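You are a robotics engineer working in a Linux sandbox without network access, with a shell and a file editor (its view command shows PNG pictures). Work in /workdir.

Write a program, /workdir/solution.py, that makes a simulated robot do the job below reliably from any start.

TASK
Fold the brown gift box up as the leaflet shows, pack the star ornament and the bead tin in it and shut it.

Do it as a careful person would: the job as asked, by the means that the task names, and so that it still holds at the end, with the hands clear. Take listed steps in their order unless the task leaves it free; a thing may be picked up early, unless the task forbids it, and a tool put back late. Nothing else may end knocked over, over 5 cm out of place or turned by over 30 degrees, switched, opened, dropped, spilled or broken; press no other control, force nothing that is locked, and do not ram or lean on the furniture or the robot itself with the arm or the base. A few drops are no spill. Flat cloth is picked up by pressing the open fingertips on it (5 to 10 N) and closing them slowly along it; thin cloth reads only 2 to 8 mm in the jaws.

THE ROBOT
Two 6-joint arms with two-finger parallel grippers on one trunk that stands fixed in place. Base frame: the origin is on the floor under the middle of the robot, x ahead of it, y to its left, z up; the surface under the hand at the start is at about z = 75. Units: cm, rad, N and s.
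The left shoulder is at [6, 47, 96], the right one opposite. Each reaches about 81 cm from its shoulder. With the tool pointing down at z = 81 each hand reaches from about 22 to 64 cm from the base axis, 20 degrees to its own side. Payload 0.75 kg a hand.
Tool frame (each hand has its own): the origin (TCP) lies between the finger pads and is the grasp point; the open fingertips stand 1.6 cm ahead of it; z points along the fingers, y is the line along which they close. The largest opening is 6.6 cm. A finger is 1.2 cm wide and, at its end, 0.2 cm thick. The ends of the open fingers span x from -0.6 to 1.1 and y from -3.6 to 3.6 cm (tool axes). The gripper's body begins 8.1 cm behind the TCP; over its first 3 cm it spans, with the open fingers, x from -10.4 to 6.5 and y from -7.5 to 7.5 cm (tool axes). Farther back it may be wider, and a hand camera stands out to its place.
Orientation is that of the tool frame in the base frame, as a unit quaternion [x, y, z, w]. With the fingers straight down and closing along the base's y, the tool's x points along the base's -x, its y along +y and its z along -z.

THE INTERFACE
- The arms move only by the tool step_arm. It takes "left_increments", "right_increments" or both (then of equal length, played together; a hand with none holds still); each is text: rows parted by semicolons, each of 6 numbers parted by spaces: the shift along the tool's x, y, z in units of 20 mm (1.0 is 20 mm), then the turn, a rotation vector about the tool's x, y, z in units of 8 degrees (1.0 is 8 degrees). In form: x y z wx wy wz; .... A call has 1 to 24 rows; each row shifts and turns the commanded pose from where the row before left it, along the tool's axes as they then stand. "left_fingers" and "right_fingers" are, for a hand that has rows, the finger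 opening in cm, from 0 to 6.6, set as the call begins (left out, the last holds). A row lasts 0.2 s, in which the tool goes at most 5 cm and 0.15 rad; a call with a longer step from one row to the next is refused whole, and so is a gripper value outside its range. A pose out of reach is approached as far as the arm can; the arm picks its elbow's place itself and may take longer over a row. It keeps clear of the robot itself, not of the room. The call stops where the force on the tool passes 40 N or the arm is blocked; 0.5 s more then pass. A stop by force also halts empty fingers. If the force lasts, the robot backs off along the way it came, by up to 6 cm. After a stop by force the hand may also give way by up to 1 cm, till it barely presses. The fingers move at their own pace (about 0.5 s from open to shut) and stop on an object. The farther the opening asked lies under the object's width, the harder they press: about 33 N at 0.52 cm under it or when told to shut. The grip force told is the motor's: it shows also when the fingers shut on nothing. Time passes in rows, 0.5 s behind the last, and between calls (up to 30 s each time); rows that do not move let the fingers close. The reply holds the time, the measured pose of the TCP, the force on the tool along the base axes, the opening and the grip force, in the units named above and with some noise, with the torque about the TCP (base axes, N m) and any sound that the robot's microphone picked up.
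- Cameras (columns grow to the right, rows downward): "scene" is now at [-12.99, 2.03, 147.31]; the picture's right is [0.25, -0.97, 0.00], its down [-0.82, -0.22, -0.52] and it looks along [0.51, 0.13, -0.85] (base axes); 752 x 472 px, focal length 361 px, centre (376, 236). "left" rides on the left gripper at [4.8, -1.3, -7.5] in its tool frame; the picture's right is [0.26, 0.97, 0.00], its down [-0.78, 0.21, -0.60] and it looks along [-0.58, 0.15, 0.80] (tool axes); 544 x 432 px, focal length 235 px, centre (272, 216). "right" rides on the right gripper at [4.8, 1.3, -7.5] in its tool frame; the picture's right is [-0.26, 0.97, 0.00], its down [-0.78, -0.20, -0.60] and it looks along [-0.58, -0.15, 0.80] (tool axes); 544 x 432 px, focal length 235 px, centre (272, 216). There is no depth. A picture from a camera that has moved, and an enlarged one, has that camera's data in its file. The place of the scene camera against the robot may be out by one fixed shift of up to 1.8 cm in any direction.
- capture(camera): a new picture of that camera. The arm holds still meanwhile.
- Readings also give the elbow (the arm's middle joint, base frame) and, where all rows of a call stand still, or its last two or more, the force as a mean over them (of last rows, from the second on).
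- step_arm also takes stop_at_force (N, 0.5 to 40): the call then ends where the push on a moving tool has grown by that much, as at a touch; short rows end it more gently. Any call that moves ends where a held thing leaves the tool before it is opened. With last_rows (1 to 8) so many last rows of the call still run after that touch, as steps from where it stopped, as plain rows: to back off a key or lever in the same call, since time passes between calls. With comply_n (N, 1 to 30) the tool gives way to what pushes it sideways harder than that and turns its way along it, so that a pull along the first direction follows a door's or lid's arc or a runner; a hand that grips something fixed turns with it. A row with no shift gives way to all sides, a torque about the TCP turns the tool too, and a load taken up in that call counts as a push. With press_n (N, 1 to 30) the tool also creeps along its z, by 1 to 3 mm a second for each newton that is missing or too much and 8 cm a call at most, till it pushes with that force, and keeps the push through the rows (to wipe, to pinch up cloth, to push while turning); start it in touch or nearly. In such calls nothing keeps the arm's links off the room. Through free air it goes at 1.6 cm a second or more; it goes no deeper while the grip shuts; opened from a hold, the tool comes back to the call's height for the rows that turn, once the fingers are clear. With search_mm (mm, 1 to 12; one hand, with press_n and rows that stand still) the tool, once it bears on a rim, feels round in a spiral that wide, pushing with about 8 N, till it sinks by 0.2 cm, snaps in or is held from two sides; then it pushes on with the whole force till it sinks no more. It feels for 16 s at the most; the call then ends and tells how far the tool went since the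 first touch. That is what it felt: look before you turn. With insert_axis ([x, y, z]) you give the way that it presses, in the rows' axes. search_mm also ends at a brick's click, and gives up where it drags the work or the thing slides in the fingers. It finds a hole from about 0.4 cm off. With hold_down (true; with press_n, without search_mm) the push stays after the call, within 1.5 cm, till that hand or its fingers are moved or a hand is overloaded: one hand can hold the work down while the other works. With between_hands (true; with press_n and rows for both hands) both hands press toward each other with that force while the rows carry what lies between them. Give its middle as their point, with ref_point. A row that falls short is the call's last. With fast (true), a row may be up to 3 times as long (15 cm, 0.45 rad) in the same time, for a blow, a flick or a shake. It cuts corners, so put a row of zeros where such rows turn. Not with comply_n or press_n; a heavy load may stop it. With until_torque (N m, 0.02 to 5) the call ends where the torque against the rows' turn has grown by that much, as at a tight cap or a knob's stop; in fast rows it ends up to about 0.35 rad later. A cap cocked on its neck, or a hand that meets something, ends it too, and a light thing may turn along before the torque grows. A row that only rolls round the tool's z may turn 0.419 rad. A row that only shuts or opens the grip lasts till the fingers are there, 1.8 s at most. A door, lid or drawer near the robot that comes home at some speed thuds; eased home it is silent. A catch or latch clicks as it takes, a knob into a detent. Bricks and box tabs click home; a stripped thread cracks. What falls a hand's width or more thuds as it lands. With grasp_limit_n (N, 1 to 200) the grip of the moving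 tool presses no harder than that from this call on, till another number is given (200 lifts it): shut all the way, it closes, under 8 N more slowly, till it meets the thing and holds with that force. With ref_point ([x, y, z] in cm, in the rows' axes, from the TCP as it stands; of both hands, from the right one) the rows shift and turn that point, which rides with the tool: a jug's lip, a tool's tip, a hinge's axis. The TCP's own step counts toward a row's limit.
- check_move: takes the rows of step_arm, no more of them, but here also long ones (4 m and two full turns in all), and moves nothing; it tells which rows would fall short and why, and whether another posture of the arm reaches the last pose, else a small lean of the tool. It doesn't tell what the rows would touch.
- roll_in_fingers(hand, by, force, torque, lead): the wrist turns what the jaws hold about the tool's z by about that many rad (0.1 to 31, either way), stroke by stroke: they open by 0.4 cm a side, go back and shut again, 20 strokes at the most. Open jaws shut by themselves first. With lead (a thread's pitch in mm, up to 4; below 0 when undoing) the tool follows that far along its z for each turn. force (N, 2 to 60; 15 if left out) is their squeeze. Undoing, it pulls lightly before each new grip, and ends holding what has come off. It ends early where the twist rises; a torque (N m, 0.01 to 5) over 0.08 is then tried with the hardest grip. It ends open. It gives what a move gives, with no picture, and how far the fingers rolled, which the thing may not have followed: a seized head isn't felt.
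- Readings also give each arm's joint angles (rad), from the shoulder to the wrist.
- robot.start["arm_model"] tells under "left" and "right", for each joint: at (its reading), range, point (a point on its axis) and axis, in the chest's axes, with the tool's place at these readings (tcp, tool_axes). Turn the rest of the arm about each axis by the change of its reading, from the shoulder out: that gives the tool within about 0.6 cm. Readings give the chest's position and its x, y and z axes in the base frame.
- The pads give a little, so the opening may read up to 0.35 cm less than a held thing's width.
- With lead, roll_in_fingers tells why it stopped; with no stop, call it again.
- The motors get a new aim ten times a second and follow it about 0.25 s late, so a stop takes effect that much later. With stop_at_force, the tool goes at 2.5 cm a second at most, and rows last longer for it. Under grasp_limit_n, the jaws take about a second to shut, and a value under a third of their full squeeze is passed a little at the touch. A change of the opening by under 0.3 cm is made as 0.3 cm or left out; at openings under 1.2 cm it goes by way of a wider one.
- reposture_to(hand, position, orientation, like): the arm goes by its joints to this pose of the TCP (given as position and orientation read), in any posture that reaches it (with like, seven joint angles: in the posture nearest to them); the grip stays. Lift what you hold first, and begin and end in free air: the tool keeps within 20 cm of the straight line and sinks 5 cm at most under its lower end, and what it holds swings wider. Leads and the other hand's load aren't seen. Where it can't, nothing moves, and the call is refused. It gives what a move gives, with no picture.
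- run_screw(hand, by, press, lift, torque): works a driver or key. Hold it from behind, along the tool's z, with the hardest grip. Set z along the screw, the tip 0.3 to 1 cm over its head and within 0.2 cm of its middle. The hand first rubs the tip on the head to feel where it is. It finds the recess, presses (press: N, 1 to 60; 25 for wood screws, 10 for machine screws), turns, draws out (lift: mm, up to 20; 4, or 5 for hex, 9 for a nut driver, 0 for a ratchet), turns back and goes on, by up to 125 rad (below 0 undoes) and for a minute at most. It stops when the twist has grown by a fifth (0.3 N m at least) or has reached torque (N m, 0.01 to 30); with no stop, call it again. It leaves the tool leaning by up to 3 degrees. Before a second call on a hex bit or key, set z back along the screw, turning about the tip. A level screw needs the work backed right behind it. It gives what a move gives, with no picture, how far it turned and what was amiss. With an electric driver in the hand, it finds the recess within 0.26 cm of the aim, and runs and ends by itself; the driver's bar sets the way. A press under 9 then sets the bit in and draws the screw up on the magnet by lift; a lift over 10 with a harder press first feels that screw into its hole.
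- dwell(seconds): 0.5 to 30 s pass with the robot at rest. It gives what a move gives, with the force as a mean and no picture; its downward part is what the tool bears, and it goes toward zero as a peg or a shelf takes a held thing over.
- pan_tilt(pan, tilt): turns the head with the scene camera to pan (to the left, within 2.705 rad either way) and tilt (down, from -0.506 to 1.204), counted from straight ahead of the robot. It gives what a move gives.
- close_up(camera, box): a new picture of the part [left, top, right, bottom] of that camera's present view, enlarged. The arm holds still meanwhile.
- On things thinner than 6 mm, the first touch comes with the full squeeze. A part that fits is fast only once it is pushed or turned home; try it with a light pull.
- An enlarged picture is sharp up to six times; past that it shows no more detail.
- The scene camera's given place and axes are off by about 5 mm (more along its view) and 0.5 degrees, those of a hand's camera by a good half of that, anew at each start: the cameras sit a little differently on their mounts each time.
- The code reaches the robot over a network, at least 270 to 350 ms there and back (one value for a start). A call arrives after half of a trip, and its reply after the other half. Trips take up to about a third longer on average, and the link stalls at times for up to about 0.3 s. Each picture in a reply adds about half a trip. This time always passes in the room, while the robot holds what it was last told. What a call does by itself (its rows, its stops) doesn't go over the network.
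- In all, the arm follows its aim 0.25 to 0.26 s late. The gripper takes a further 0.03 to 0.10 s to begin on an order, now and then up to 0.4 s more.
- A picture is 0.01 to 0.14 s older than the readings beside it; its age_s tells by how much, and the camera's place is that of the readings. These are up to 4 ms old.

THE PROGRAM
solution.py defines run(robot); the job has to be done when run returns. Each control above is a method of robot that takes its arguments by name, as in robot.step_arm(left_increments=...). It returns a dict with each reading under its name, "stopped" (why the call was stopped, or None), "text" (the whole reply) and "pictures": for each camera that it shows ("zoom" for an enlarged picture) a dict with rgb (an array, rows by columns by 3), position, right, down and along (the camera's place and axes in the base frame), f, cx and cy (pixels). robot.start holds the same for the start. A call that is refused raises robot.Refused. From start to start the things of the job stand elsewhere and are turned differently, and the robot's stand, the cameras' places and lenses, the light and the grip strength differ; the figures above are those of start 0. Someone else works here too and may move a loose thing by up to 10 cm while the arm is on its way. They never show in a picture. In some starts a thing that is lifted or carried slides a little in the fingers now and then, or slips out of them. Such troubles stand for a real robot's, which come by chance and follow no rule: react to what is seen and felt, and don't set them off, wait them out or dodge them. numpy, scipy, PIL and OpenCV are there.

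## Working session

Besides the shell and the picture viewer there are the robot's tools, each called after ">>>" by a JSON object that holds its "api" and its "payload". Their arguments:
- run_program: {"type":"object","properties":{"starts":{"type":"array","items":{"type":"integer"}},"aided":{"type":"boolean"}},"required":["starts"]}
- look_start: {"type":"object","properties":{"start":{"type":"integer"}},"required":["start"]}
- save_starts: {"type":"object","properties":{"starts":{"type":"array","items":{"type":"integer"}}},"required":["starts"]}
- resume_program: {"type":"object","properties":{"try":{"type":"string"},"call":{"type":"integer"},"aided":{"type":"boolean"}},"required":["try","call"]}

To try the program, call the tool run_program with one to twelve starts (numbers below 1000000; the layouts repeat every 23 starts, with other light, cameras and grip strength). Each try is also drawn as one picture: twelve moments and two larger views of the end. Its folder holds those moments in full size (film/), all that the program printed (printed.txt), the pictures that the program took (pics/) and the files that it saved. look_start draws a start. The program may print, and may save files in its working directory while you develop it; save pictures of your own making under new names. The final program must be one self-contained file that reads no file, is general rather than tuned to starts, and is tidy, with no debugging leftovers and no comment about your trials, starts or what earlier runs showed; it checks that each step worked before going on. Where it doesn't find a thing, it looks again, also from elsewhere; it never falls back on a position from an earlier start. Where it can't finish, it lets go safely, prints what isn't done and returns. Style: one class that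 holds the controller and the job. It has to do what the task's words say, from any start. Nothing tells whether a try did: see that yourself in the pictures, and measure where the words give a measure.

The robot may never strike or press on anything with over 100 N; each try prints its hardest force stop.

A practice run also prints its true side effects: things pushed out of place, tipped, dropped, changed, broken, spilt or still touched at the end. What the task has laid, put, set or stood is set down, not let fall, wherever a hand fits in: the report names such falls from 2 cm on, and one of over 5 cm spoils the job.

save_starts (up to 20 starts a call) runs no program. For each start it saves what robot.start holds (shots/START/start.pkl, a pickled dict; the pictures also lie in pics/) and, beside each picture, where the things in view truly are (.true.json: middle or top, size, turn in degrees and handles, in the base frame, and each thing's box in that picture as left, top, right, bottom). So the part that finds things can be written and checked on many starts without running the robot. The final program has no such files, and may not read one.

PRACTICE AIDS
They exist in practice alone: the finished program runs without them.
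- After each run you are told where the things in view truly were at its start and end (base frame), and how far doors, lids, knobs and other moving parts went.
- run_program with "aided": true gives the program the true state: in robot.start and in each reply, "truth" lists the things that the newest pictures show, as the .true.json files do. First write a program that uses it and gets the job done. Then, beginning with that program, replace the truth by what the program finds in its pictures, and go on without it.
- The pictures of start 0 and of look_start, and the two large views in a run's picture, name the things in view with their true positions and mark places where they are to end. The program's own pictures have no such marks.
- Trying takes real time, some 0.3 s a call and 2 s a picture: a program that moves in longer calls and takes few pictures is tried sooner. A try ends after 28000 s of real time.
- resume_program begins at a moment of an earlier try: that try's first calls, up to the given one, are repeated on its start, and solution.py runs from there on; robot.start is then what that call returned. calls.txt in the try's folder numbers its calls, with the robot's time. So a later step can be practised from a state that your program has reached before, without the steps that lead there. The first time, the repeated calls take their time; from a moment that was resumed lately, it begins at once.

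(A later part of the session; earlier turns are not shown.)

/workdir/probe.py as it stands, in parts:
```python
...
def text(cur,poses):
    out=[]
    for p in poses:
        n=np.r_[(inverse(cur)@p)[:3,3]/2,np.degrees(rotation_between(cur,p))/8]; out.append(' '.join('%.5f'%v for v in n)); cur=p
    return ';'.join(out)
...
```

>>> {"api": "run_program", "payload": {"starts": [263,264,265,266,267,268,269,270,271,272,273,274]}}

```text
start 263: the program ran to its end; ended at 1486 s after 666 calls; force stops 0; side effects: none; picture: runs/107_start263/film.png
truly, at the start (base frame, cm): brown gift box middle [46.0, -7.4, 75.1], turned -166.0 degrees; star ornament middle [45.4, 19.4, 76.4], turned -78.0 degrees; brown gift box inside top [46.1, -7.6, 75.3], turned -166.0 degrees; bead tin middle [54.7, 19.8, 76.4], turned -88.0 degrees; brown gift box right back ear middle [38.7, -20.2, 75.1], turned to 0.0 degrees (shut 90.0, open 0.0); brown gift box right side middle [36.1, -9.9, 75.1], turned to -0.0 degrees (shut 90.0, open 0.0); brown gift box back wall middle [48.6, -17.8, 75.1], turned to -0.0 degrees (shut 90.0, open 0.0); brown gift box right lid wing middle [42.3, -30.2, 75.1], turned to 0.0 degrees (shut 90.0, open 0.0); brown gift box right front ear middle [33.6, 0.6, 75.1], turned to -0.0 degrees (shut 90.0, open 0.0); brown gift box lid middle [51.1, -27.7, 75.1], turned to 0.0 degrees (shut 90.0, open 0.0); brown gift box front wall middle [43.5, 3.0, 75.1], turned to -0.0 degrees (shut 90.0, open 0.0); brown gift box left back ear middle [58.5, -15.3, 75.1], turned to 0.0 degrees (shut 90.0, open 0.0); brown gift box left side middle [56.0, -5.0, 75.1], turned to -0.0 degrees (shut 90.0, open 0.0); brown gift box wall top middle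 [42.8, 5.8, 75.1], turned to -0.0 degrees (shut 90.0, open 0.0); brown gift box left lid wing middle [60.1, -25.8, 75.1], turned to 0.0 degrees (shut 90.0, open 0.0); brown gift box inner wall middle [42.1, 8.6, 75.1], turned to 0.0 degrees (shut 90.0, open 0.0)
truly, at the end (base frame, cm): brown gift box middle [36.5, 0.0, 75.1], turned -180.0 degrees; brown gift box inside top [36.5, -0.1, 75.3], turned -180.0 degrees; paint dabber middle [39.0, -44.5, 78.9], turned 90.0 degrees; folded yellow t-shirt middle [40.0, 36.5, 78.1], turned -89.0 degrees; folded red t-shirt middle [41.0, 36.9, 76.0], turned -91.0 degrees; orange beaker middle [49.0, -46.0, 77.3], turned 90.0 degrees; brown gift box wall top middle [36.5, 7.9, 80.2], turned to 90.6 degrees (shut 90.0, open 0.0); ornament board middle [48.6, 18.6, 75.3], turned -88.0 degrees; brown gift box back wall middle [36.6, -8.2, 77.7], turned to 87.6 degrees (shut 90.0, open 0.0); brown gift box front wall middle [36.5, 8.2, 77.7], turned to 89.4 degrees (shut 90.0, open 0.0)
truly, parts that move: brown gift box right back ear turns from 90 (shut) to 0 (open) degrees: 0 at the start, -4.7 to 147.9 on the way, 89.5 at the end; brown gift box right side turns from 90 (shut) to 0 (open) degrees: -0 at the start, -0 to 138 on the way, 90.7 at the end; brown gift box back wall turns from 90 (shut) to 0 (open) degrees: -0 at the start, -2.3 to 90.5 on the way, 87.6 at the end; brown gift box right lid wing turns from 90 (shut) to 0 (open) degrees: 0 at the start, 0 to 153.6 on the way, 89.7 at the end; brown gift box right front ear turns from 90 (shut) to 0 (open) degrees: -0 at the start, -4.6 to 147.7 on the way, 89.6 at the end; brown gift box lid turns from 90 (shut) to 0 (open) degrees: 0 at the start, -0.7 to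 93.2 on the way, 93.2 at the end; brown gift box front wall turns from 90 (shut) to 0 (open) degrees: -0 at the start, -2.2 to 90.7 on the way, 89.4 at the end; brown gift box left back ear turns from 90 (shut) to 0 (open) degrees: 0 at the start, -0.1 to 147.7 on the way, 89.4 at the end
The box is folded, packed and shut.

start 264: the program ran to its end; ended at 1546 s after 711 calls; force stops 0; side effects: none; picture: runs/107_start264/film.png
truly, at the start (base frame, cm): brown gift box middle [44.2, -23.8, 75.1], turned -158.0 degrees; star ornament middle [44.8, 4.0, 76.4], turned -87.0 degrees; brown gift box inside top [44.2, -23.9, 75.3], turned -158.0 degrees; bead tin middle [54.0, 2.8, 76.4], turned -97.0 degrees; folded yellow t-shirt middle [40.0, 21.5, 78.1], turned -89.0 degrees; folded red t-shirt middle [41.0, 21.9, 76.0], turned -91.0 degrees; ornament board middle [49.6, 3.4, 75.3], turned -97.0 degrees; brown gift box inner wall middle [38.0, -8.5, 75.1], turned to 0.0 degrees (shut 90.0, open 0.0); brown gift box wall top middle [39.0, -11.2, 75.1], turned to -0.0 degrees (shut 90.0, open 0.0); brown gift box front wall middle [40.1, -13.8, 75.1], turned to -0.0 degrees (shut 90.0, open 0.0); brown gift box right front ear middle [30.7, -17.7, 75.1], turned to -0.0 degrees (shut 90.0, open 0.0); brown gift box left front ear middle [49.6, -10.0, 75.1], turned to -0.0 degrees (shut 90.0, open 0.0); brown gift box right side middle [34.7, -27.6, 75.1], turned to -0.0 degrees (shut 90.0, open 0.0); brown gift box right back ear middle [38.8, -37.5, 75.1], turned to 0.0 degrees (shut 90.0, open 0.0); brown gift box back wall middle [48.2, -33.7, 75.1], turned to -0.0 degrees (shut 90.0, open 0.0); brown gift box left side middle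 [53.6, -19.9, 75.1], turned to -0.0 degrees (shut 90.0, open 0.0)
truly, at the end (base frame, cm): brown gift box middle [34.6, -10.1, 75.1], turned 174.0 degrees; brown gift box inside top [34.6, -10.2, 75.3], turned 174.0 degrees; paint dabber middle [39.0, -59.5, 78.9], turned 90.0 degrees; folded yellow t-shirt middle [40.0, 21.5, 78.1], turned -89.0 degrees; brown gift box back wall middle [33.7, -18.3, 77.7], turned to 87.5 degrees (shut 90.0, open 0.0); folded red t-shirt middle [41.0, 21.9, 76.0], turned -91.0 degrees; brown gift box lid middle [34.5, -10.8, 80.2], turned to 92.8 degrees (shut 90.0, open 0.0); orange beaker middle [49.0, -61.0, 77.3], turned 90.0 degrees; brown gift box right lid wing middle [27.4, -9.6, 78.2], turned to 88.7 degrees (shut 90.0, open 0.0); brown gift box right side middle [27.1, -9.2, 77.7], turned to 91.0 degrees (shut 90.0, open 0.0); brown gift box left lid wing middle [41.8, -11.3, 78.2], turned to 88.6 degrees (shut 90.0, open 0.0); brown gift box left side middle [42.3, -10.9, 77.7], turned to 89.3 degrees (shut 90.0, open 0.0)
truly, parts that move: brown gift box inner wall turns from 90 (shut) to 0 (open) degrees: 0 at the start, 0 to 125.4 on the way, 88.4 at the end; brown gift box wall top turns from 90 (shut) to 0 (open) degrees: -0 at the start, -0.1 to 92.1 on the way, 90.8 at the end; brown gift box front wall turns from 90 (shut) to 0 (open) degrees: -0 at the start, -1.5 to 90.6 on the way, 89.4 at the end; brown gift box right front ear turns from 90 (shut) to 0 (open) degrees: -0 at the start, -7.9 to 146.1 on the way, 89.6 at the end; brown gift box left front ear turns from 90 (shut) to 0 (open) degrees: -0 at the start, -0.4 to 146.5 on the way, 89.6 at the end; brown gift box right side turns from 90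 (shut) to 0 (open) degrees: -0 at the start, -0 to 140.1 on the way, 91 at the end; brown gift box right back ear turns from 90 (shut) to 0 (open) degrees: 0 at the start, -8.1 to 148.7 on the way, 89.5 at the end; brown gift box back wall turns from 90 (shut) to 0 (open) degrees: -0 at the start, -1.6 to 90.5 on the way, 87.5 at the end
The box is folded, packed and shut.

start 265: the program ran to its end; ended at 2432 s after 1134 calls; force stops 0; side effects: none; picture: runs/107_start265/film.png
truly, at the start (base frame, cm): brown gift box middle [42.5, 2.8, 75.1], turned 151.0 degrees; star ornament middle [40.2, 30.5, 76.4], turned -80.0 degrees; brown gift box inside top [42.4, 2.7, 75.3], turned 151.0 degrees; bead tin middle [49.5, 30.5, 76.4], turned -90.0 degrees; brown gift box right back ear middle [28.4, -1.6, 75.1], turned to 0.0 degrees (shut 90.0, open 0.0); brown gift box right side middle [33.5, 7.7, 75.1], turned to -0.0 degrees (shut 90.0, open 0.0); brown gift box back wall middle [37.3, -6.6, 75.1], turned to -0.0 degrees (shut 90.0, open 0.0); brown gift box right lid wing middle [24.2, -11.4, 75.1], turned to 0.0 degrees (shut 90.0, open 0.0); folded yellow t-shirt middle [40.0, 46.5, 78.1], turned -89.0 degrees; brown gift box lid middle [32.4, -15.5, 75.1], turned to 0.0 degrees (shut 90.0, open 0.0); brown gift box right front ear middle [38.6, 17.2, 75.1], turned to -0.0 degrees (shut 90.0, open 0.0); folded red t-shirt middle [41.0, 46.9, 76.0], turned -91.0 degrees; brown gift box front wall middle [47.6, 12.3, 75.1], turned to -0.0 degrees (shut 90.0, open 0.0); brown gift box left back ear middle [46.3, -11.4, 75.1], turned to 0.0 degrees (shut 90.0, open 0.0); brown gift box left side middle [51.4, -2.0, 75.1], turned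 to -0.0 degrees (shut 90.0, open 0.0); brown gift box wall top middle [49.0, 14.8, 75.1], turned to -0.0 degrees (shut 90.0, open 0.0)
truly, at the end (base frame, cm): brown gift box middle [39.4, -4.9, 75.1], turned -162.0 degrees; star ornament middle [35.6, -6.2, 76.1], turned -30.0 degrees; brown gift box inside top [39.5, -5.1, 75.3], turned -162.0 degrees; bead tin middle [42.6, -4.0, 76.1], turned -13.0 degrees; folded yellow t-shirt middle [40.0, 46.5, 78.1], turned -89.0 degrees; paint dabber middle [39.0, -34.5, 78.9], turned 90.0 degrees; folded red t-shirt middle [41.0, 46.9, 76.0], turned -91.0 degrees; brown gift box right lid wing middle [35.5, -16.2, 86.7], turned to 89.2 degrees (shut 90.0, open 0.0); brown gift box lid flap middle [42.5, -14.2, 95.6], turned to 42.7 degrees (shut 90.0, open 0.0); ornament board middle [45.0, 30.5, 75.3], turned -90.0 degrees; brown gift box lid middle [43.0, -15.9, 86.5], turned to 46.1 degrees (shut 90.0, open 0.0); orange beaker middle [49.0, -36.0, 77.3], turned 90.0 degrees; brown gift box right back ear middle [37.3, -14.0, 77.7], turned to 87.2 degrees (shut 90.0, open 0.0); brown gift box left lid wing middle [49.2, -11.7, 86.7], turned to 89.4 degrees (shut 90.0, open 0.0); brown gift box back wall middle [42.5, -14.4, 77.0], turned to 45.6 degrees (shut 90.0, open 0.0); brown gift box right side middle [32.2, -7.3, 77.7], turned to 90.4 degrees (shut 90.0, open 0.0)
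truly, parts that move: brown gift box right back ear turns from 90 (shut) to 0 (open) degrees: 0 at the start, -5.2 to 148.5 on the way, 87.2 at the end; brown gift box right side turns from 90 (shut) to 0 (open) degrees: -0 at the start, -0 to 138.2 on the way, 90.4 at the end; brown gift box back wall turns from 90 (shut) to 0 (open) degrees: -0 at the start, -1.9 to 90.5 on the way, 45.6 at the end; brown gift box right lid wing turns from 90 (shut) to 0 (open) degrees: 0 at the start, 0 to 152.8 on the way, 89.2 at the end; brown gift box lid turns from 90 (shut) to 0 (open) degrees: 0 at the start, -0.8 to 93.5 on the way, 46.1 at the end; brown gift box right front ear turns from 90 (shut) to 0 (open) degrees: -0 at the start, -5 to 148.2 on the way, 89.6 at the end; brown gift box front wall turns from 90 (shut) to 0 (open) degrees: -0 at the start, -1.6 to 90.7 on the way, 89.4 at the end; brown gift box left back ear turns from 90 (shut) to 0 (open) degrees: 0 at the start, -2.7 to 145.1 on the way, 86.4 at the end
Trying to fold the left side up: the finger has missed the edge.
Trying to fold the left side up: the finger has missed the edge.
Trying to fold the front up and roll it in: a move fell short.
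Trying to shut the lid: the flap has caught on the front wall.
Trying to shut the lid: the left jaws hold 0.0 cm.
Trying to shut the lid: the left jaws hold 0.0 cm.
Trying to shut the lid: the left jaws hold 0.0 cm.
Trying to shut the lid: the left jaws hold 0.0 cm.
Trying to shut the lid: there is no room for the left hand.
Trying to shut the lid: the left jaws hold 0.0 cm.
Not done: shut the lid

start 266: the program ran to its end; ended at 1863 s after 854 calls; force stops 0; side effects: none; picture: runs/107_start266/film.png
truly, at the start (base frame, cm): brown gift box middle [48.4, -24.7, 75.1], turned -134.0 degrees; star ornament middle [42.5, 7.2, 76.4], turned 115.0 degrees; brown gift box inside top [48.5, -24.8, 75.3], turned -134.0 degrees; bead tin middle [33.5, 4.7, 76.4], turned 105.0 degrees; ornament board middle [37.9, 5.9, 75.3], turned 105.0 degrees; brown gift box right side middle [41.3, -32.1, 75.1], turned to -0.0 degrees (shut 90.0, open 0.0); brown gift box right front ear middle [33.5, -24.6, 75.1], turned to -0.0 degrees (shut 90.0, open 0.0); brown gift box inner wall middle [36.5, -13.3, 75.1], turned to 0.0 degrees (shut 90.0, open 0.0); brown gift box left front ear middle [47.6, -9.9, 75.1], turned to -0.0 degrees (shut 90.0, open 0.0); brown gift box wall top middle [38.5, -15.3, 75.1], turned to -0.0 degrees (shut 90.0, open 0.0); brown gift box front wall middle [40.6, -17.3, 75.1], turned to -0.0 degrees (shut 90.0, open 0.0); brown gift box right back ear middle [49.0, -39.4, 75.1], turned to 0.0 degrees (shut 90.0, open 0.0); folded yellow t-shirt middle [40.0, 26.5, 78.1], turned -89.0 degrees; brown gift box back wall middle [56.1, -32.1, 75.1], turned to -0.0 degrees (shut 90.0, open 0.0); folded red t-shirt middle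 [41.0, 26.9, 76.0], turned -91.0 degrees; brown gift box left side middle [55.4, -17.3, 75.1], turned to -0.0 degrees (shut 90.0, open 0.0)
truly, at the end (base frame, cm): brown gift box middle [35.5, -10.0, 75.1], turned -172.0 degrees; brown gift box inside top [35.5, -10.1, 75.3], turned -172.0 degrees; paint dabber middle [39.0, -54.5, 78.9], turned 90.0 degrees; folded yellow t-shirt middle [40.0, 26.5, 78.1], turned -89.0 degrees; folded red t-shirt middle [41.0, 26.9, 76.0], turned -91.0 degrees; brown gift box right back ear middle [31.9, -18.4, 77.7], turned to 89.5 degrees (shut 90.0, open 0.0); brown gift box back wall middle [36.7, -18.2, 77.7], turned to 87.5 degrees (shut 90.0, open 0.0); orange beaker middle [49.0, -56.0, 77.3], turned 90.0 degrees; brown gift box right lid wing middle [28.4, -11.4, 78.2], turned to 88.5 degrees (shut 90.0, open 0.0); brown gift box lid middle [35.6, -10.7, 80.2], turned to 92.8 degrees (shut 90.0, open 0.0); brown gift box right side middle [27.9, -11.1, 77.7], turned to 90.3 degrees (shut 90.0, open 0.0)
truly, parts that move: brown gift box right side turns from 90 (shut) to 0 (open) degrees: -0 at the start, -0 to 138.4 on the way, 90.3 at the end; brown gift box right front ear turns from 90 (shut) to 0 (open) degrees: -0 at the start, -5.3 to 146.2 on the way, 89.6 at the end; brown gift box inner wall turns from 90 (shut) to 0 (open) degrees: 0 at the start, 0 to 130.1 on the way, 88.1 at the end; brown gift box left front ear turns from 90 (shut) to 0 (open) degrees: -0 at the start, -2.8 to 146.2 on the way, 89.6 at the end; brown gift box wall top turns from 90 (shut) to 0 (open) degrees: -0 at the start, -0.1 to 94.9 on the way, 91.1 at the end; brown gift box front wall turns from 90 (shut) to 0 (open) degrees: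 -0 at the start, -0.9 to 90.7 on the way, 89.4 at the end; brown gift box right back ear turns from 90 (shut) to 0 (open) degrees: 0 at the start, -5.4 to 148.3 on the way, 89.5 at the end; brown gift box back wall turns from 90 (shut) to 0 (open) degrees: -0 at the start, -1.4 to 90.5 on the way, 87.5 at the end
Trying to shut the lid: the flap has caught on the front wall.
The box is folded, packed and shut.

start 267: the program ran to its end; ended at 1540 s after 675 calls; force stops 0; side effects: none; picture: runs/107_start267/film.png
truly, at the start (base frame, cm): brown gift box middle [42.9, -14.9, 75.1], turned -150.0 degrees; star ornament middle [43.5, 9.1, 76.4], turned -80.0 degrees; brown gift box inside top [43.0, -15.0, 75.3], turned -150.0 degrees; bead tin middle [52.7, 9.3, 76.4], turned -90.0 degrees; brown gift box right side middle [34.0, -19.9, 75.1], turned to -0.0 degrees (shut 90.0, open 0.0); brown gift box right back ear middle [39.3, -29.2, 75.1], turned to 0.0 degrees (shut 90.0, open 0.0); brown gift box back wall middle [48.2, -24.2, 75.1], turned to -0.0 degrees (shut 90.0, open 0.0); brown gift box right front ear middle [28.7, -10.5, 75.1], turned to -0.0 degrees (shut 90.0, open 0.0); brown gift box front wall middle [37.6, -5.5, 75.1], turned to -0.0 degrees (shut 90.0, open 0.0); brown gift box wall top middle [36.2, -3.0, 75.1], turned to -0.0 degrees (shut 90.0, open 0.0); brown gift box left side middle [51.8, -9.8, 75.1], turned to -0.0 degrees (shut 90.0, open 0.0); brown gift box right lid wing middle [45.4, -37.9, 75.1], turned to 0.0 degrees (shut 90.0, open 0.0); brown gift box inner wall middle [34.8, -0.5, 75.1], turned to 0.0 degrees (shut 90.0, open 0.0); brown gift box left back ear middle [57.0, -19.1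, 75.1], turned to 0.0 degrees (shut 90.0, open 0.0); brown gift box lid middle [53.2, -33.1, 75.1], turned to 0.0 degrees (shut 90.0, open 0.0); brown gift box left front ear middle [46.5, -0.5, 75.1], turned to -0.0 degrees (shut 90.0, open 0.0)
truly, at the end (base frame, cm): brown gift box middle [36.4, -8.2, 75.1], turned -178.0 degrees; brown gift box inside top [36.4, -8.4, 75.3], turned -178.0 degrees; paint dabber middle [39.0, -54.5, 78.9], turned 90.0 degrees; folded yellow t-shirt middle [40.0, 26.5, 78.1], turned -89.0 degrees; folded red t-shirt middle [41.0, 27.0, 76.0], turned -91.0 degrees; brown gift box right back ear middle [31.8, -16.2, 77.7], turned to 89.4 degrees (shut 90.0, open 0.0); orange beaker middle [49.0, -56.0, 77.3], turned 90.0 degrees; brown gift box back wall middle [36.7, -16.5, 77.7], turned to 87.5 degrees (shut 90.0, open 0.0); brown gift box lid middle [36.5, -9.0, 80.2], turned to 92.5 degrees (shut 90.0, open 0.0); brown gift box right lid wing middle [29.2, -8.9, 78.3], turned to 89.4 degrees (shut 90.0, open 0.0); brown gift box right side middle [28.8, -8.5, 77.7], turned to 89.5 degrees (shut 90.0, open 0.0)
truly, parts that move: brown gift box right side turns from 90 (shut) to 0 (open) degrees: -0 at the start, -0 to 134.8 on the way, 89.5 at the end; brown gift box right back ear turns from 90 (shut) to 0 (open) degrees: 0 at the start, -1.2 to 147.4 on the way, 89.4 at the end; brown gift box back wall turns from 90 (shut) to 0 (open) degrees: -0 at the start, -1.6 to 90.5 on the way, 87.5 at the end; brown gift box right front ear turns from 90 (shut) to 0 (open) degrees: -0 at the start, -1.4 to 146.8 on the way, 89.6 at the end; brown gift box front wall turns from 90 (shut) to 0 (open) degrees: -0 at the start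, -1.6 to 90.6 on the way, 89.4 at the end; brown gift box wall top turns from 90 (shut) to 0 (open) degrees: -0 at the start, -0.1 to 92.8 on the way, 91.5 at the end; brown gift box left side turns from 90 (shut) to 0 (open) degrees: -0 at the start, -0 to 137 on the way, 90.3 at the end; brown gift box right lid wing turns from 90 (shut) to 0 (open) degrees: 0 at the start, 0 to 152.9 on the way, 89.4 at the end
The box is folded, packed and shut.

start 268: the program ran to its end; ended at 1574 s after 716 calls; force stops 0; side effects: none; picture: runs/107_start268/film.png
truly, at the start (base frame, cm): brown gift box middle [48.1, -17.0, 75.1], turned -168.0 degrees; star ornament middle [46.3, 9.1, 76.4], turned -79.0 degrees; brown gift box inside top [48.2, -17.2, 75.3], turned -168.0 degrees; bead tin middle [55.6, 9.4, 76.4], turned -89.0 degrees; brown gift box right side middle [38.1, -19.2, 75.1], turned to -0.0 degrees (shut 90.0, open 0.0); brown gift box right front ear middle [35.9, -8.7, 75.1], turned to -0.0 degrees (shut 90.0, open 0.0); brown gift box right back ear middle [40.4, -29.6, 75.1], turned to 0.0 degrees (shut 90.0, open 0.0); brown gift box front wall middle [45.9, -6.5, 75.1], turned to -0.0 degrees (shut 90.0, open 0.0); brown gift box wall top middle [45.3, -3.7, 75.1], turned to -0.0 degrees (shut 90.0, open 0.0); brown gift box inner wall middle [44.6, -0.9, 75.1], turned to 0.0 degrees (shut 90.0, open 0.0); brown gift box back wall middle [50.4, -27.5, 75.1], turned to -0.0 degrees (shut 90.0, open 0.0); brown gift box right lid wing middle [43.7, -39.7, 75.1], turned to 0.0 degrees (shut 90.0, open 0.0); brown gift box left side middle [58.1, -14.9, 75.1], turned to -0.0 degrees (shut 90.0, open 0.0); brown gift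 box left front ear middle [55.8, -4.4, 75.1], turned to -0.0 degrees (shut 90.0, open 0.0); brown gift box lid middle [52.5, -37.5, 75.1], turned to 0.0 degrees (shut 90.0, open 0.0); brown gift box left back ear middle [60.3, -25.3, 75.1], turned to 0.0 degrees (shut 90.0, open 0.0)
truly, at the end (base frame, cm): brown gift box middle [41.1, -6.0, 75.1], turned -179.0 degrees; brown gift box inside top [41.1, -6.2, 75.3], turned -179.0 degrees; paint dabber middle [44.0, -54.5, 78.9], turned 90.0 degrees; folded yellow t-shirt middle [45.0, 26.5, 78.1], turned -89.0 degrees; folded red t-shirt middle [46.0, 26.9, 76.0], turned -91.0 degrees; brown gift box right back ear middle [36.4, -13.9, 77.7], turned to 89.4 degrees (shut 90.0, open 0.0); brown gift box back wall middle [41.3, -14.3, 77.7], turned to 87.5 degrees (shut 90.0, open 0.0); orange beaker middle [54.0, -56.0, 77.3], turned 90.0 degrees; brown gift box right lid wing middle [33.8, -6.5, 78.2], turned to 88.6 degrees (shut 90.0, open 0.0)
truly, parts that move: brown gift box right side turns from 90 (shut) to 0 (open) degrees: -0 at the start, -0 to 137.9 on the way, 89.4 at the end; brown gift box right front ear turns from 90 (shut) to 0 (open) degrees: -0 at the start, -4.5 to 143.5 on the way, 89.6 at the end; brown gift box right back ear turns from 90 (shut) to 0 (open) degrees: 0 at the start, -4.7 to 148 on the way, 89.4 at the end; brown gift box front wall turns from 90 (shut) to 0 (open) degrees: -0 at the start, -1.4 to 90.6 on the way, 89.4 at the end; brown gift box wall top turns from 90 (shut) to 0 (open) degrees: -0 at the start, -0 to 94 on the way, 90.9 at the end; brown gift box inner wall turns from 90 (shut) to 0 (open) degrees: 0 at the start, -1 to 124.7 on the way, 88.3 at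 the end; brown gift box back wall turns from 90 (shut) to 0 (open) degrees: -0 at the start, -2.5 to 90.5 on the way, 87.5 at the end; brown gift box right lid wing turns from 90 (shut) to 0 (open) degrees: 0 at the start, 0 to 151.8 on the way, 88.6 at the end
The box is folded, packed and shut.

start 269: the program ran to its end; ended at 1866 s after 849 calls; force stops 0; side effects: none; picture: runs/107_start269/film.png
truly, at the start (base frame, cm): brown gift box middle [50.5, -13.9, 75.1], turned -178.0 degrees; star ornament middle [44.9, 14.8, 76.4], turned -86.0 degrees; brown gift box inside top [50.5, -14.1, 75.3], turned -178.0 degrees; bead tin middle [54.1, 13.9, 76.4], turned -96.0 degrees; brown gift box right side middle [40.3, -14.3, 75.1], turned to -0.0 degrees (shut 90.0, open 0.0); brown gift box right front ear middle [39.9, -3.6, 75.1], turned to -0.0 degrees (shut 90.0, open 0.0); brown gift box right back ear middle [40.8, -25.0, 75.1], turned to 0.0 degrees (shut 90.0, open 0.0); ornament board middle [49.7, 14.4, 75.3], turned -96.0 degrees; brown gift box front wall middle [50.1, -3.2, 75.1], turned to -0.0 degrees (shut 90.0, open 0.0); brown gift box wall top middle [50.0, -0.3, 75.1], turned to -0.0 degrees (shut 90.0, open 0.0); brown gift box back wall middle [51.0, -24.6, 75.1], turned to -0.0 degrees (shut 90.0, open 0.0); brown gift box inner wall middle [49.9, 2.6, 75.1], turned to 0.0 degrees (shut 90.0, open 0.0); folded yellow t-shirt middle [45.0, 31.5, 78.1], turned -89.0 degrees; brown gift box right lid wing middle [42.2, -35.5, 75.1], turned to 0.0 degrees (shut 90.0, open 0.0); folded red t-shirt middle [46.0, 31.9, 76.0], turned -91.0 degrees; brown gift box left side middle [60.7, -13.5, 75.1], turned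 to -0.0 degrees (shut 90.0, open 0.0)
truly, at the end (base frame, cm): brown gift box middle [40.4, -4.7, 75.1], turned -178.0 degrees; brown gift box inside top [40.4, -4.9, 75.3], turned -178.0 degrees; paint dabber middle [44.0, -49.5, 78.9], turned 90.0 degrees; folded yellow t-shirt middle [45.0, 31.5, 78.1], turned -89.0 degrees; folded red t-shirt middle [46.0, 31.9, 76.0], turned -91.0 degrees; orange beaker middle [54.0, -51.0, 77.3], turned 90.0 degrees; brown gift box right back ear middle [35.8, -12.7, 77.7], turned to 89.5 degrees (shut 90.0, open 0.0); brown gift box back wall middle [40.6, -12.9, 77.7], turned to 89.2 degrees (shut 90.0, open 0.0)
truly, parts that move: brown gift box right side turns from 90 (shut) to 0 (open) degrees: -0 at the start, -0 to 132.7 on the way, 89.5 at the end; brown gift box right front ear turns from 90 (shut) to 0 (open) degrees: -0 at the start, -0.5 to 144 on the way, 89.6 at the end; brown gift box right back ear turns from 90 (shut) to 0 (open) degrees: 0 at the start, -0.4 to 147.3 on the way, 89.5 at the end; brown gift box front wall turns from 90 (shut) to 0 (open) degrees: -0 at the start, -1.6 to 90.6 on the way, 89.4 at the end; brown gift box wall top turns from 90 (shut) to 0 (open) degrees: -0 at the start, -0.1 to 95 on the way, 90.5 at the end; brown gift box back wall turns from 90 (shut) to 0 (open) degrees: -0 at the start, -2.6 to 90.5 on the way, 89.2 at the end; brown gift box inner wall turns from 90 (shut) to 0 (open) degrees: 0 at the start, -1.3 to 126.1 on the way, 88.7 at the end; brown gift box right lid wing turns from 90 (shut) to 0 (open) degrees: 0 at the start, 0 to 153.5 on the way, 88 at the end
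The box is folded, packed and shut.

start 270: the program ran to its end; ended at 1488 s after 676 calls; force stops 0; side effects: none; picture: runs/107_start270/film.png
truly, at the start (base frame, cm): brown gift box middle [42.8, -9.6, 75.1], turned -151.0 degrees; star ornament middle [44.9, 20.0, 76.4], turned -81.0 degrees; brown gift box inside top [42.9, -9.7, 75.3], turned -151.0 degrees; bead tin middle [54.2, 19.9, 76.4], turned -91.0 degrees; ornament board middle [49.7, 20.0, 75.3], turned -91.0 degrees; folded yellow t-shirt middle [40.0, 36.5, 78.1], turned -89.0 degrees; folded red t-shirt middle [41.0, 37.0, 76.0], turned -91.0 degrees; brown gift box left front ear middle [46.6, 4.8, 75.1], turned to -0.0 degrees (shut 90.0, open 0.0); brown gift box right side middle [33.9, -14.4, 75.1], turned to -0.0 degrees (shut 90.0, open 0.0); brown gift box inner wall middle [35.0, 4.9, 75.1], turned to 0.0 degrees (shut 90.0, open 0.0); brown gift box right front ear middle [28.7, -5.0, 75.1], turned to -0.0 degrees (shut 90.0, open 0.0); brown gift box wall top middle [36.3, 2.4, 75.1], turned to -0.0 degrees (shut 90.0, open 0.0); brown gift box front wall middle [37.7, -0.1, 75.1], turned to -0.0 degrees (shut 90.0, open 0.0); brown gift box right back ear middle [39.0, -23.8, 75.1], turned to 0.0 degrees (shut 90.0, open 0.0); brown gift box back wall middle [48.0, -19.0, 75.1], turned to -0.0 degrees (shut 90.0, open 0.0); brown gift box left side middle [51.8, -4.7, 75.1], turned to -0.0 degrees (shut 90.0, open 0.0)
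truly, at the end (base frame, cm): brown gift box middle [37.6, -1.7, 75.1], turned -178.0 degrees; brown gift box inside top [37.6, -1.9, 75.3], turned -178.0 degrees; paint dabber middle [39.0, -44.5, 78.9], turned 90.0 degrees; folded yellow t-shirt middle [40.0, 36.5, 78.1], turned -89.0 degrees; folded red t-shirt middle [41.0, 37.0, 76.0], turned -91.0 degrees; orange beaker middle [49.0, -46.0, 77.3], turned 90.0 degrees; brown gift box back wall middle [37.8, -10.0, 77.7], turned to 87.6 degrees (shut 90.0, open 0.0); ornament board middle [49.7, 20.0, 75.3], turned -91.0 degrees; brown gift box wall top middle [37.4, 6.1, 80.2], turned to 92.3 degrees (shut 90.0, open 0.0)
truly, parts that move: brown gift box left front ear turns from 90 (shut) to 0 (open) degrees: -0 at the start, -2.1 to 144.6 on the way, 89.6 at the end; brown gift box right side turns from 90 (shut) to 0 (open) degrees: -0 at the start, -0 to 136.6 on the way, 90.6 at the end; brown gift box inner wall turns from 90 (shut) to 0 (open) degrees: 0 at the start, 0 to 137.8 on the way, 86.9 at the end; brown gift box right front ear turns from 90 (shut) to 0 (open) degrees: -0 at the start, -2.6 to 147.1 on the way, 89.6 at the end; brown gift box wall top turns from 90 (shut) to 0 (open) degrees: -0 at the start, -0.1 to 93.9 on the way, 92.3 at the end; brown gift box front wall turns from 90 (shut) to 0 (open) degrees: -0 at the start, -1 to 90.7 on the way, 89.4 at the end; brown gift box right back ear turns from 90 (shut) to 0 (open) degrees: 0 at the start, -2.8 to 147.3 on the way, 89.5 at the end; brown gift box back wall turns from 90 (shut) to 0 (open) degrees: -0 at the start, -1.4 to 90.5 on the way, 87.6 at the end
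The box is folded, packed and shut.

start 271: the program ran to its end; ended at 1481 s after 654 calls; force stops 0; side effects: none; picture: runs/107_start271/film.png
truly, at the start (base frame, cm): brown gift box middle [44.8, -3.0, 75.1], turned 159.0 degrees; star ornament middle [44.9, 24.0, 76.4], turned -77.0 degrees; brown gift box inside top [44.8, -3.2, 75.3], turned 159.0 degrees; bead tin middle [54.2, 24.5, 76.4], turned -87.0 degrees; folded yellow t-shirt middle [40.0, 41.5, 78.1], turned -89.0 degrees; ornament board middle [49.7, 24.3, 75.3], turned -87.0 degrees; folded red t-shirt middle [41.0, 42.0, 76.0], turned -91.0 degrees; brown gift box right front ear middle [39.2, 10.7, 75.1], turned to -0.0 degrees (shut 90.0, open 0.0); brown gift box inner wall middle [50.7, 12.3, 75.1], turned to 0.0 degrees (shut 90.0, open 0.0); brown gift box right back ear middle [31.5, -9.3, 75.1], turned to 0.0 degrees (shut 90.0, open 0.0); brown gift box wall top middle [49.7, 9.7, 75.1], turned to -0.0 degrees (shut 90.0, open 0.0); brown gift box right side middle [35.3, 0.7, 75.1], turned to -0.0 degrees (shut 90.0, open 0.0); brown gift box right lid wing middle [28.6, -19.6, 75.1], turned to 0.0 degrees (shut 90.0, open 0.0); brown gift box front wall middle [48.7, 7.0, 75.1], turned to -0.0 degrees (shut 90.0, open 0.0); brown gift box back wall middle [41.0, -13.0, 75.1], turned to -0.0 degrees (shut 90.0, open 0.0); brown gift box lid middle [37.3, -22.6, 75.1], turned to 0.0 degrees (shut 90.0, open 0.0)
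truly, at the end (base frame, cm): brown gift box middle [37.2, 3.1, 75.1], turned -171.0 degrees; brown gift box inside top [37.3, 2.9, 75.3], turned -171.0 degrees; folded yellow t-shirt middle [40.0, 41.5, 78.1], turned -89.0 degrees; paint dabber middle [39.0, -39.5, 78.9], turned 90.0 degrees; folded red t-shirt middle [41.0, 42.0, 76.0], turned -91.0 degrees; orange beaker middle [49.0, -41.0, 77.3], turned 90.0 degrees; brown gift box wall top middle [36.0, 10.9, 80.2], turned to 91.5 degrees (shut 90.0, open 0.0); ornament board middle [49.4, 24.2, 75.3], turned -87.0 degrees; brown gift box front wall middle [35.9, 11.2, 77.7], turned to 89.4 degrees (shut 90.0, open 0.0); brown gift box inner wall middle [36.1, 10.5, 77.7], turned to 87.7 degrees (shut 90.0, open 0.0); brown gift box lid flap middle [36.1, 10.0, 77.5], turned to 84.9 degrees (shut 90.0, open 0.0)
truly, parts that move: brown gift box right front ear turns from 90 (shut) to 0 (open) degrees: -0 at the start, -3.7 to 147.9 on the way, 89.6 at the end; brown gift box inner wall turns from 90 (shut) to 0 (open) degrees: 0 at the start, 0 to 137.2 on the way, 87.7 at the end; brown gift box right back ear turns from 90 (shut) to 0 (open) degrees: 0 at the start, -3.8 to 147.3 on the way, 89.5 at the end; brown gift box wall top turns from 90 (shut) to 0 (open) degrees: -0 at the start, -0.1 to 95 on the way, 91.5 at the end; brown gift box right side turns from 90 (shut) to 0 (open) degrees: -0 at the start, -0 to 137.3 on the way, 90.6 at the end; brown gift box right lid wing turns from 90 (shut) to 0 (open) degrees: 0 at the start, 0 to 151.9 on the way, 88.2 at the end; brown gift box front wall turns from 90 (shut) to 0 (open) degrees: -0 at the start, -2 to 90.7 on the way, 89.4 at the end;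 brown gift box back wall turns from 90 (shut) to 0 (open) degrees: -0 at the start, -1.7 to 90.5 on the way, 87.7 at the end
The box is folded, packed and shut.

start 272: the program ran to its end; ended at 1493 s after 673 calls; force stops 0; side effects: none; picture: runs/107_start272/film.png
truly, at the start (base frame, cm): brown gift box middle [45.6, 3.5, 75.1], turned -168.0 degrees; star ornament middle [39.9, 29.6, 76.4], turned -85.0 degrees; brown gift box inside top [45.6, 3.3, 75.3], turned -168.0 degrees; bead tin middle [49.1, 28.8, 76.4], turned -95.0 degrees; folded yellow t-shirt middle [40.0, 46.5, 78.1], turned -89.0 degrees; ornament board middle [44.6, 29.2, 75.3], turned -95.0 degrees; brown gift box right side middle [35.6, 1.3, 75.1], turned to -0.0 degrees (shut 90.0, open 0.0); brown gift box inner wall middle [42.1, 19.6, 75.1], turned to 0.0 degrees (shut 90.0, open 0.0); brown gift box right back ear middle [37.9, -9.1, 75.1], turned to 0.0 degrees (shut 90.0, open 0.0); folded red t-shirt middle [41.0, 46.9, 76.0], turned -91.0 degrees; brown gift box wall top middle [42.7, 16.8, 75.1], turned to -0.0 degrees (shut 90.0, open 0.0); brown gift box right front ear middle [33.3, 11.8, 75.1], turned to -0.0 degrees (shut 90.0, open 0.0); brown gift box front wall middle [43.3, 14.0, 75.1], turned to -0.0 degrees (shut 90.0, open 0.0); brown gift box back wall middle [47.9, -7.0, 75.1], turned to -0.0 degrees (shut 90.0, open 0.0); brown gift box right lid wing middle [41.2, -19.2, 75.1], turned to 0.0 degrees (shut 90.0, open 0.0); brown gift box left front ear middle [53.2, 16.2, 75.1], turned to -0.0 degrees (shut 90.0, open 0.0)
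truly, at the end (base frame, cm): brown gift box middle [40.9, 7.6, 75.1], turned -172.0 degrees; brown gift box inside top [40.9, 7.4, 75.3], turned -172.0 degrees; folded yellow t-shirt middle [40.0, 46.5, 78.1], turned -89.0 degrees; paint dabber middle [39.0, -34.5, 78.9], turned 90.0 degrees; folded red t-shirt middle [41.0, 46.9, 76.0], turned -91.0 degrees; orange beaker middle [49.0, -36.0, 77.3], turned 90.0 degrees; ornament board middle [44.6, 29.2, 75.3], turned -95.0 degrees; brown gift box wall top middle [39.8, 15.4, 80.3], turned to 90.0 degrees (shut 90.0, open 0.0); brown gift box front wall middle [39.8, 15.7, 77.7], turned to 89.4 degrees (shut 90.0, open 0.0); brown gift box inner wall middle [39.9, 15.0, 77.7], turned to 89.2 degrees (shut 90.0, open 0.0); brown gift box lid flap middle [39.9, 14.5, 77.5], turned to 84.9 degrees (shut 90.0, open 0.0); brown gift box right side middle [33.3, 6.6, 77.7], turned to 90.6 degrees (shut 90.0, open 0.0)
truly, parts that move: brown gift box right side turns from 90 (shut) to 0 (open) degrees: -0 at the start, -0 to 137.2 on the way, 90.6 at the end; brown gift box inner wall turns from 90 (shut) to 0 (open) degrees: 0 at the start, 0 to 136.9 on the way, 89.2 at the end; brown gift box right back ear turns from 90 (shut) to 0 (open) degrees: 0 at the start, -3.7 to 148.7 on the way, 89.5 at the end; brown gift box wall top turns from 90 (shut) to 0 (open) degrees: -0 at the start, -0.1 to 93.5 on the way, 90 at the end; brown gift box right front ear turns from 90 (shut) to 0 (open) degrees: -0 at the start, -3.5 to 147.6 on the way, 89.6 at the end; brown gift box front wall turns from 90 (shut) to 0 (open) degrees: -0 at the start, -5.3 to 90.7 on the way, 89.4 at the end; brown gift box back wall turns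 from 90 (shut) to 0 (open) degrees: -0 at the start, -1.4 to 90.5 on the way, 87.7 at the end; brown gift box right lid wing turns from 90 (shut) to 0 (open) degrees: 0 at the start, 0 to 154.3 on the way, 89.8 at the end
Trying to fold the front up and roll it in: a move fell short.
The box is folded, packed and shut.

start 273: the program ran to its end; ended at 1403 s after 635 calls; force stops 1, the hardest at 40 N; side effects: none; picture: runs/107_start273/film.png
truly, at the start (base frame, cm): brown gift box middle [45.8, -7.6, 75.1], turned -180.0 degrees; star ornament middle [43.2, 19.6, 76.4], turned -85.0 degrees; brown gift box inside top [45.8, -7.8, 75.3], turned -180.0 degrees; bead tin middle [52.4, 18.8, 76.4], turned -95.0 degrees; brown gift box right side middle [35.6, -7.7, 75.1], turned to -0.0 degrees (shut 90.0, open 0.0); brown gift box right back ear middle [35.6, -18.3, 75.1], turned to 0.0 degrees (shut 90.0, open 0.0); folded yellow t-shirt middle [40.0, 36.5, 78.1], turned -89.0 degrees; brown gift box right front ear middle [35.5, 3.1, 75.1], turned to -0.0 degrees (shut 90.0, open 0.0); ornament board middle [48.0, 19.2, 75.3], turned -95.0 degrees; brown gift box back wall middle [45.8, -18.3, 75.1], turned to -0.0 degrees (shut 90.0, open 0.0); folded red t-shirt middle [41.0, 36.9, 76.0], turned -91.0 degrees; brown gift box inner wall middle [45.7, 8.9, 75.1], turned to 0.0 degrees (shut 90.0, open 0.0); brown gift box front wall middle [45.7, 3.1, 75.1], turned to -0.0 degrees (shut 90.0, open 0.0); brown gift box right lid wing middle [36.7, -28.9, 75.1], turned to 0.0 degrees (shut 90.0, open 0.0); brown gift box wall top middle [45.7, 6.0, 75.1], turned to -0.0 degrees (shut 90.0, open 0.0); brown gift box left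 side middle [56.0, -7.6, 75.1], turned to -0.0 degrees (shut 90.0, open 0.0)
truly, at the end (base frame, cm): brown gift box middle [35.8, -1.1, 75.1], turned -178.0 degrees; brown gift box inside top [35.8, -1.2, 75.3], turned -178.0 degrees; paint dabber middle [39.0, -44.5, 78.9], turned 90.0 degrees; folded yellow t-shirt middle [40.0, 36.5, 78.1], turned -89.0 degrees; folded red t-shirt middle [41.0, 36.9, 76.0], turned -91.0 degrees; orange beaker middle [49.0, -46.0, 77.3], turned 90.0 degrees; brown gift box back wall middle [36.1, -9.3, 77.7], turned to 87.6 degrees (shut 90.0, open 0.0); ornament board middle [47.5, 19.0, 75.3], turned -95.0 degrees; brown gift box wall top middle [35.6, 6.8, 80.2], turned to 92.2 degrees (shut 90.0, open 0.0)
truly, parts that move: brown gift box right side turns from 90 (shut) to 0 (open) degrees: -0 at the start, -0 to 135.6 on the way, 89.6 at the end; brown gift box right back ear turns from 90 (shut) to 0 (open) degrees: 0 at the start, -1.9 to 147.6 on the way, 89.4 at the end; brown gift box right front ear turns from 90 (shut) to 0 (open) degrees: -0 at the start, -1.5 to 147.3 on the way, 89.6 at the end; brown gift box back wall turns from 90 (shut) to 0 (open) degrees: -0 at the start, -2 to 90.5 on the way, 87.6 at the end; brown gift box inner wall turns from 90 (shut) to 0 (open) degrees: 0 at the start, 0 to 140 on the way, 87 at the end; brown gift box front wall turns from 90 (shut) to 0 (open) degrees: -0 at the start, -1.8 to 90.7 on the way, 89.4 at the end; brown gift box right lid wing turns from 90 (shut) to 0 (open) degrees: 0 at the start, 0 to 153.7 on the way, 89.8 at the end; brown gift box wall top turns from 90 (shut) to 0 (open) degrees: -0 at the start, -0.1 to 93.3 on the way, 92.2 at the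 end
Trying to fold the right side up: stopped in row 2 (right hand): the force on the tool passed its limit at 40 N (the readings are from after the stop); the commanded pose is now the measured one.
The box is folded, packed and shut.

start 274: the program ran to its end; ended at 1458 s after 652 calls; force stops 0; side effects: none; picture: runs/107_start274/film.png
truly, at the start (base frame, cm): brown gift box middle [44.9, -3.4, 75.1], turned -162.0 degrees; star ornament middle [42.8, 23.0, 76.4], turned -79.0 degrees; brown gift box inside top [45.0, -3.6, 75.3], turned -162.0 degrees; bead tin middle [52.1, 23.2, 76.4], turned -89.0 degrees; ornament board middle [47.6, 23.1, 75.3], turned -89.0 degrees; brown gift box right side middle [35.2, -6.6, 75.1], turned to -0.0 degrees (shut 90.0, open 0.0); brown gift box inner wall middle [39.9, 12.2, 75.1], turned to 0.0 degrees (shut 90.0, open 0.0); folded yellow t-shirt middle [40.0, 41.5, 78.1], turned -89.0 degrees; brown gift box right front ear middle [31.9, 3.7, 75.1], turned to -0.0 degrees (shut 90.0, open 0.0); brown gift box wall top middle [40.7, 9.5, 75.1], turned to -0.0 degrees (shut 90.0, open 0.0); brown gift box right back ear middle [38.5, -16.7, 75.1], turned to 0.0 degrees (shut 90.0, open 0.0); folded red t-shirt middle [41.0, 41.9, 76.0], turned -91.0 degrees; brown gift box front wall middle [41.6, 6.8, 75.1], turned to -0.0 degrees (shut 90.0, open 0.0); brown gift box left front ear middle [51.3, 9.9, 75.1], turned to -0.0 degrees (shut 90.0, open 0.0); brown gift box back wall middle [48.2, -13.6, 75.1], turned to -0.0 degrees (shut 90.0, open 0.0); brown gift box right lid wing middle [42.7, -26.5, 75.1], turned to 0.0 degrees (shut 90.0, open 0.0)
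truly, at the end (base frame, cm): brown gift box middle [36.0, 3.7, 75.1], turned -180.0 degrees; brown gift box inside top [36.0, 3.5, 75.3], turned -180.0 degrees; folded yellow t-shirt middle [40.0, 41.5, 78.1], turned -89.0 degrees; paint dabber middle [39.0, -39.5, 78.9], turned 90.0 degrees; folded red t-shirt middle [41.0, 41.9, 76.0], turned -91.0 degrees; orange beaker middle [49.0, -41.0, 77.3], turned 90.0 degrees; brown gift box wall top middle [36.0, 11.6, 80.2], turned to 91.6 degrees (shut 90.0, open 0.0); ornament board middle [47.6, 23.1, 75.3], turned -89.0 degrees; brown gift box front wall middle [36.0, 11.9, 77.7], turned to 89.4 degrees (shut 90.0, open 0.0); brown gift box inner wall middle [36.0, 11.2, 77.7], turned to 87.6 degrees (shut 90.0, open 0.0); brown gift box lid flap middle [36.0, 10.7, 78.1], turned to 87.0 degrees (shut 90.0, open 0.0)
truly, parts that move: brown gift box right side turns from 90 (shut) to 0 (open) degrees: -0 at the start, -0 to 137.3 on the way, 89.4 at the end; brown gift box inner wall turns from 90 (shut) to 0 (open) degrees: 0 at the start, 0 to 138.5 on the way, 87.6 at the end; brown gift box right front ear turns from 90 (shut) to 0 (open) degrees: -0 at the start, -3.6 to 146.3 on the way, 89.6 at the end; brown gift box wall top turns from 90 (shut) to 0 (open) degrees: -0 at the start, -0.1 to 92.8 on the way, 91.6 at the end; brown gift box right back ear turns from 90 (shut) to 0 (open) degrees: 0 at the start, -3.8 to 147.2 on the way, 89.4 at the end; brown gift box front wall turns from 90 (shut) to 0 (open) degrees: -0 at the start, -0.8 to 90.6 on the way, 89.4 at the end; brown gift box left front ear turns from 90 (shut) to 0 (open) degrees: -0 at the start, -4.3 to 146.4 on the way, 89.6 at the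 end; brown gift box back wall turns from 90 (shut) to 0 (open) degrees: -0 at the start, -1.7 to 90.5 on the way, 87.5 at the end
The box is folded, packed and shut.
```

```bash
cd /workdir && cmp final.py solution.py && cp final.py old/final_107.py && cp -r src old/src_107 && ls runs/107_start265 && ls runs/107_start265/film && ls runs/107_start265/pics | wc -l && cat tools/mont.py | head -40
```

```text
calls.txt
film
film.png
pics
printed.txt
solution.py
00_0s.png
01_95s.png
02_149s.png
03_289s.png
04_555s.png
05_786s.png
06_976s.png
07_1297s.png
08_1728s.png
09_2017s.png
10_2187s.png
11_2432s.png
576
import sys
from PIL import Image
# usage: mont.py out ncols [rot] files...
out=sys.argv[1]; n=int(sys.argv[2]); fs=sys.argv[3:]
rot=0
if fs[0]=='rot': rot=180; fs=fs[1:]
a=[Image.open(f).convert('RGB').rotate(rot) for f in fs]
w=max(i.width for i in a); h=max(i.height for i in a)
im=Image.new('RGB',(w*n,h*((len(a)+n-1)//n)))
for k,i in enumerate(a): im.paste(i,((k%n)*w,(k//n)*h))
im.save(out)
```

View /workdir/runs/107_start265/film.png

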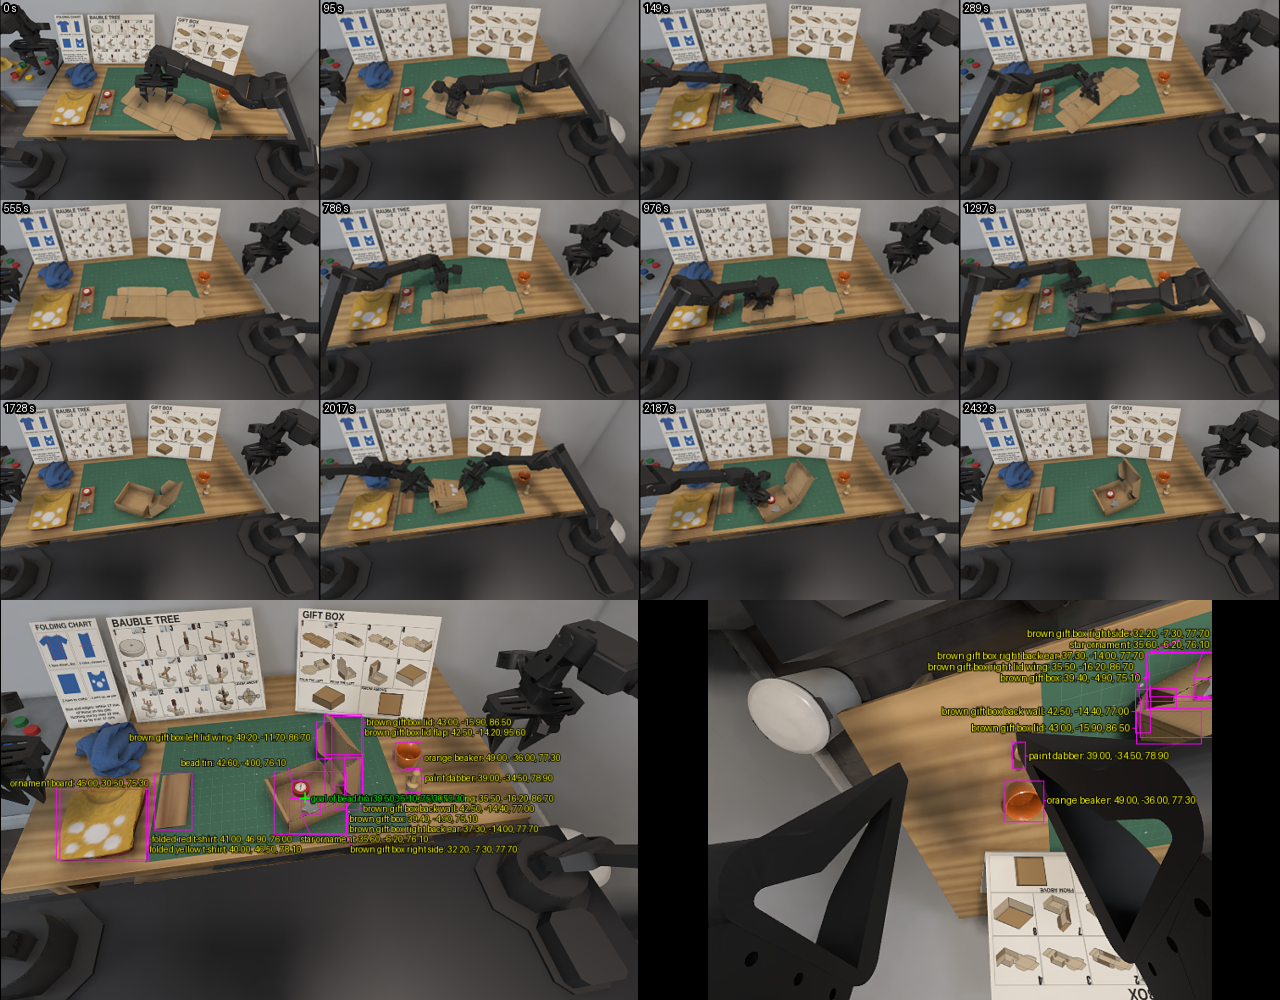

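```bash
cd /workdir && python - <<'E'
from PIL import Image, ImageDraw
import glob
ims=[]
for s in range(263,275):
    f=sorted(glob.glob(f'runs/107_start{s}/film/11_*.png'))[0]
    im=Image.open(f).convert('RGB'); 
    w,h=im.size
    c=im.crop((int(w*.25),int(h*.2),int(w*.75),int(h*.75))).resize((470,324),Image.LANCZOS)
    ImageDraw.Draw(c).text((4,4),str(s),fill=(255,255,0))
    ims.append(c)
M=Image.new('RGB',(470*4,324*3))
for k,i in enumerate(ims): M.paste(i,((k%4)*470,(k//4)*324))
M.save('/tmp/ends107.png'); print(w,h)
E
tail -5 runs/107_start265/calls.txt; cat src/f_job.py | wc -l
```

```text
640 400
1130 2422.5 s capture
1131 2428.5 s step_arm
1132 2430.7 s step_arm
1133 2431.1 s close_up
1134 2431.7 s close_up
596
```

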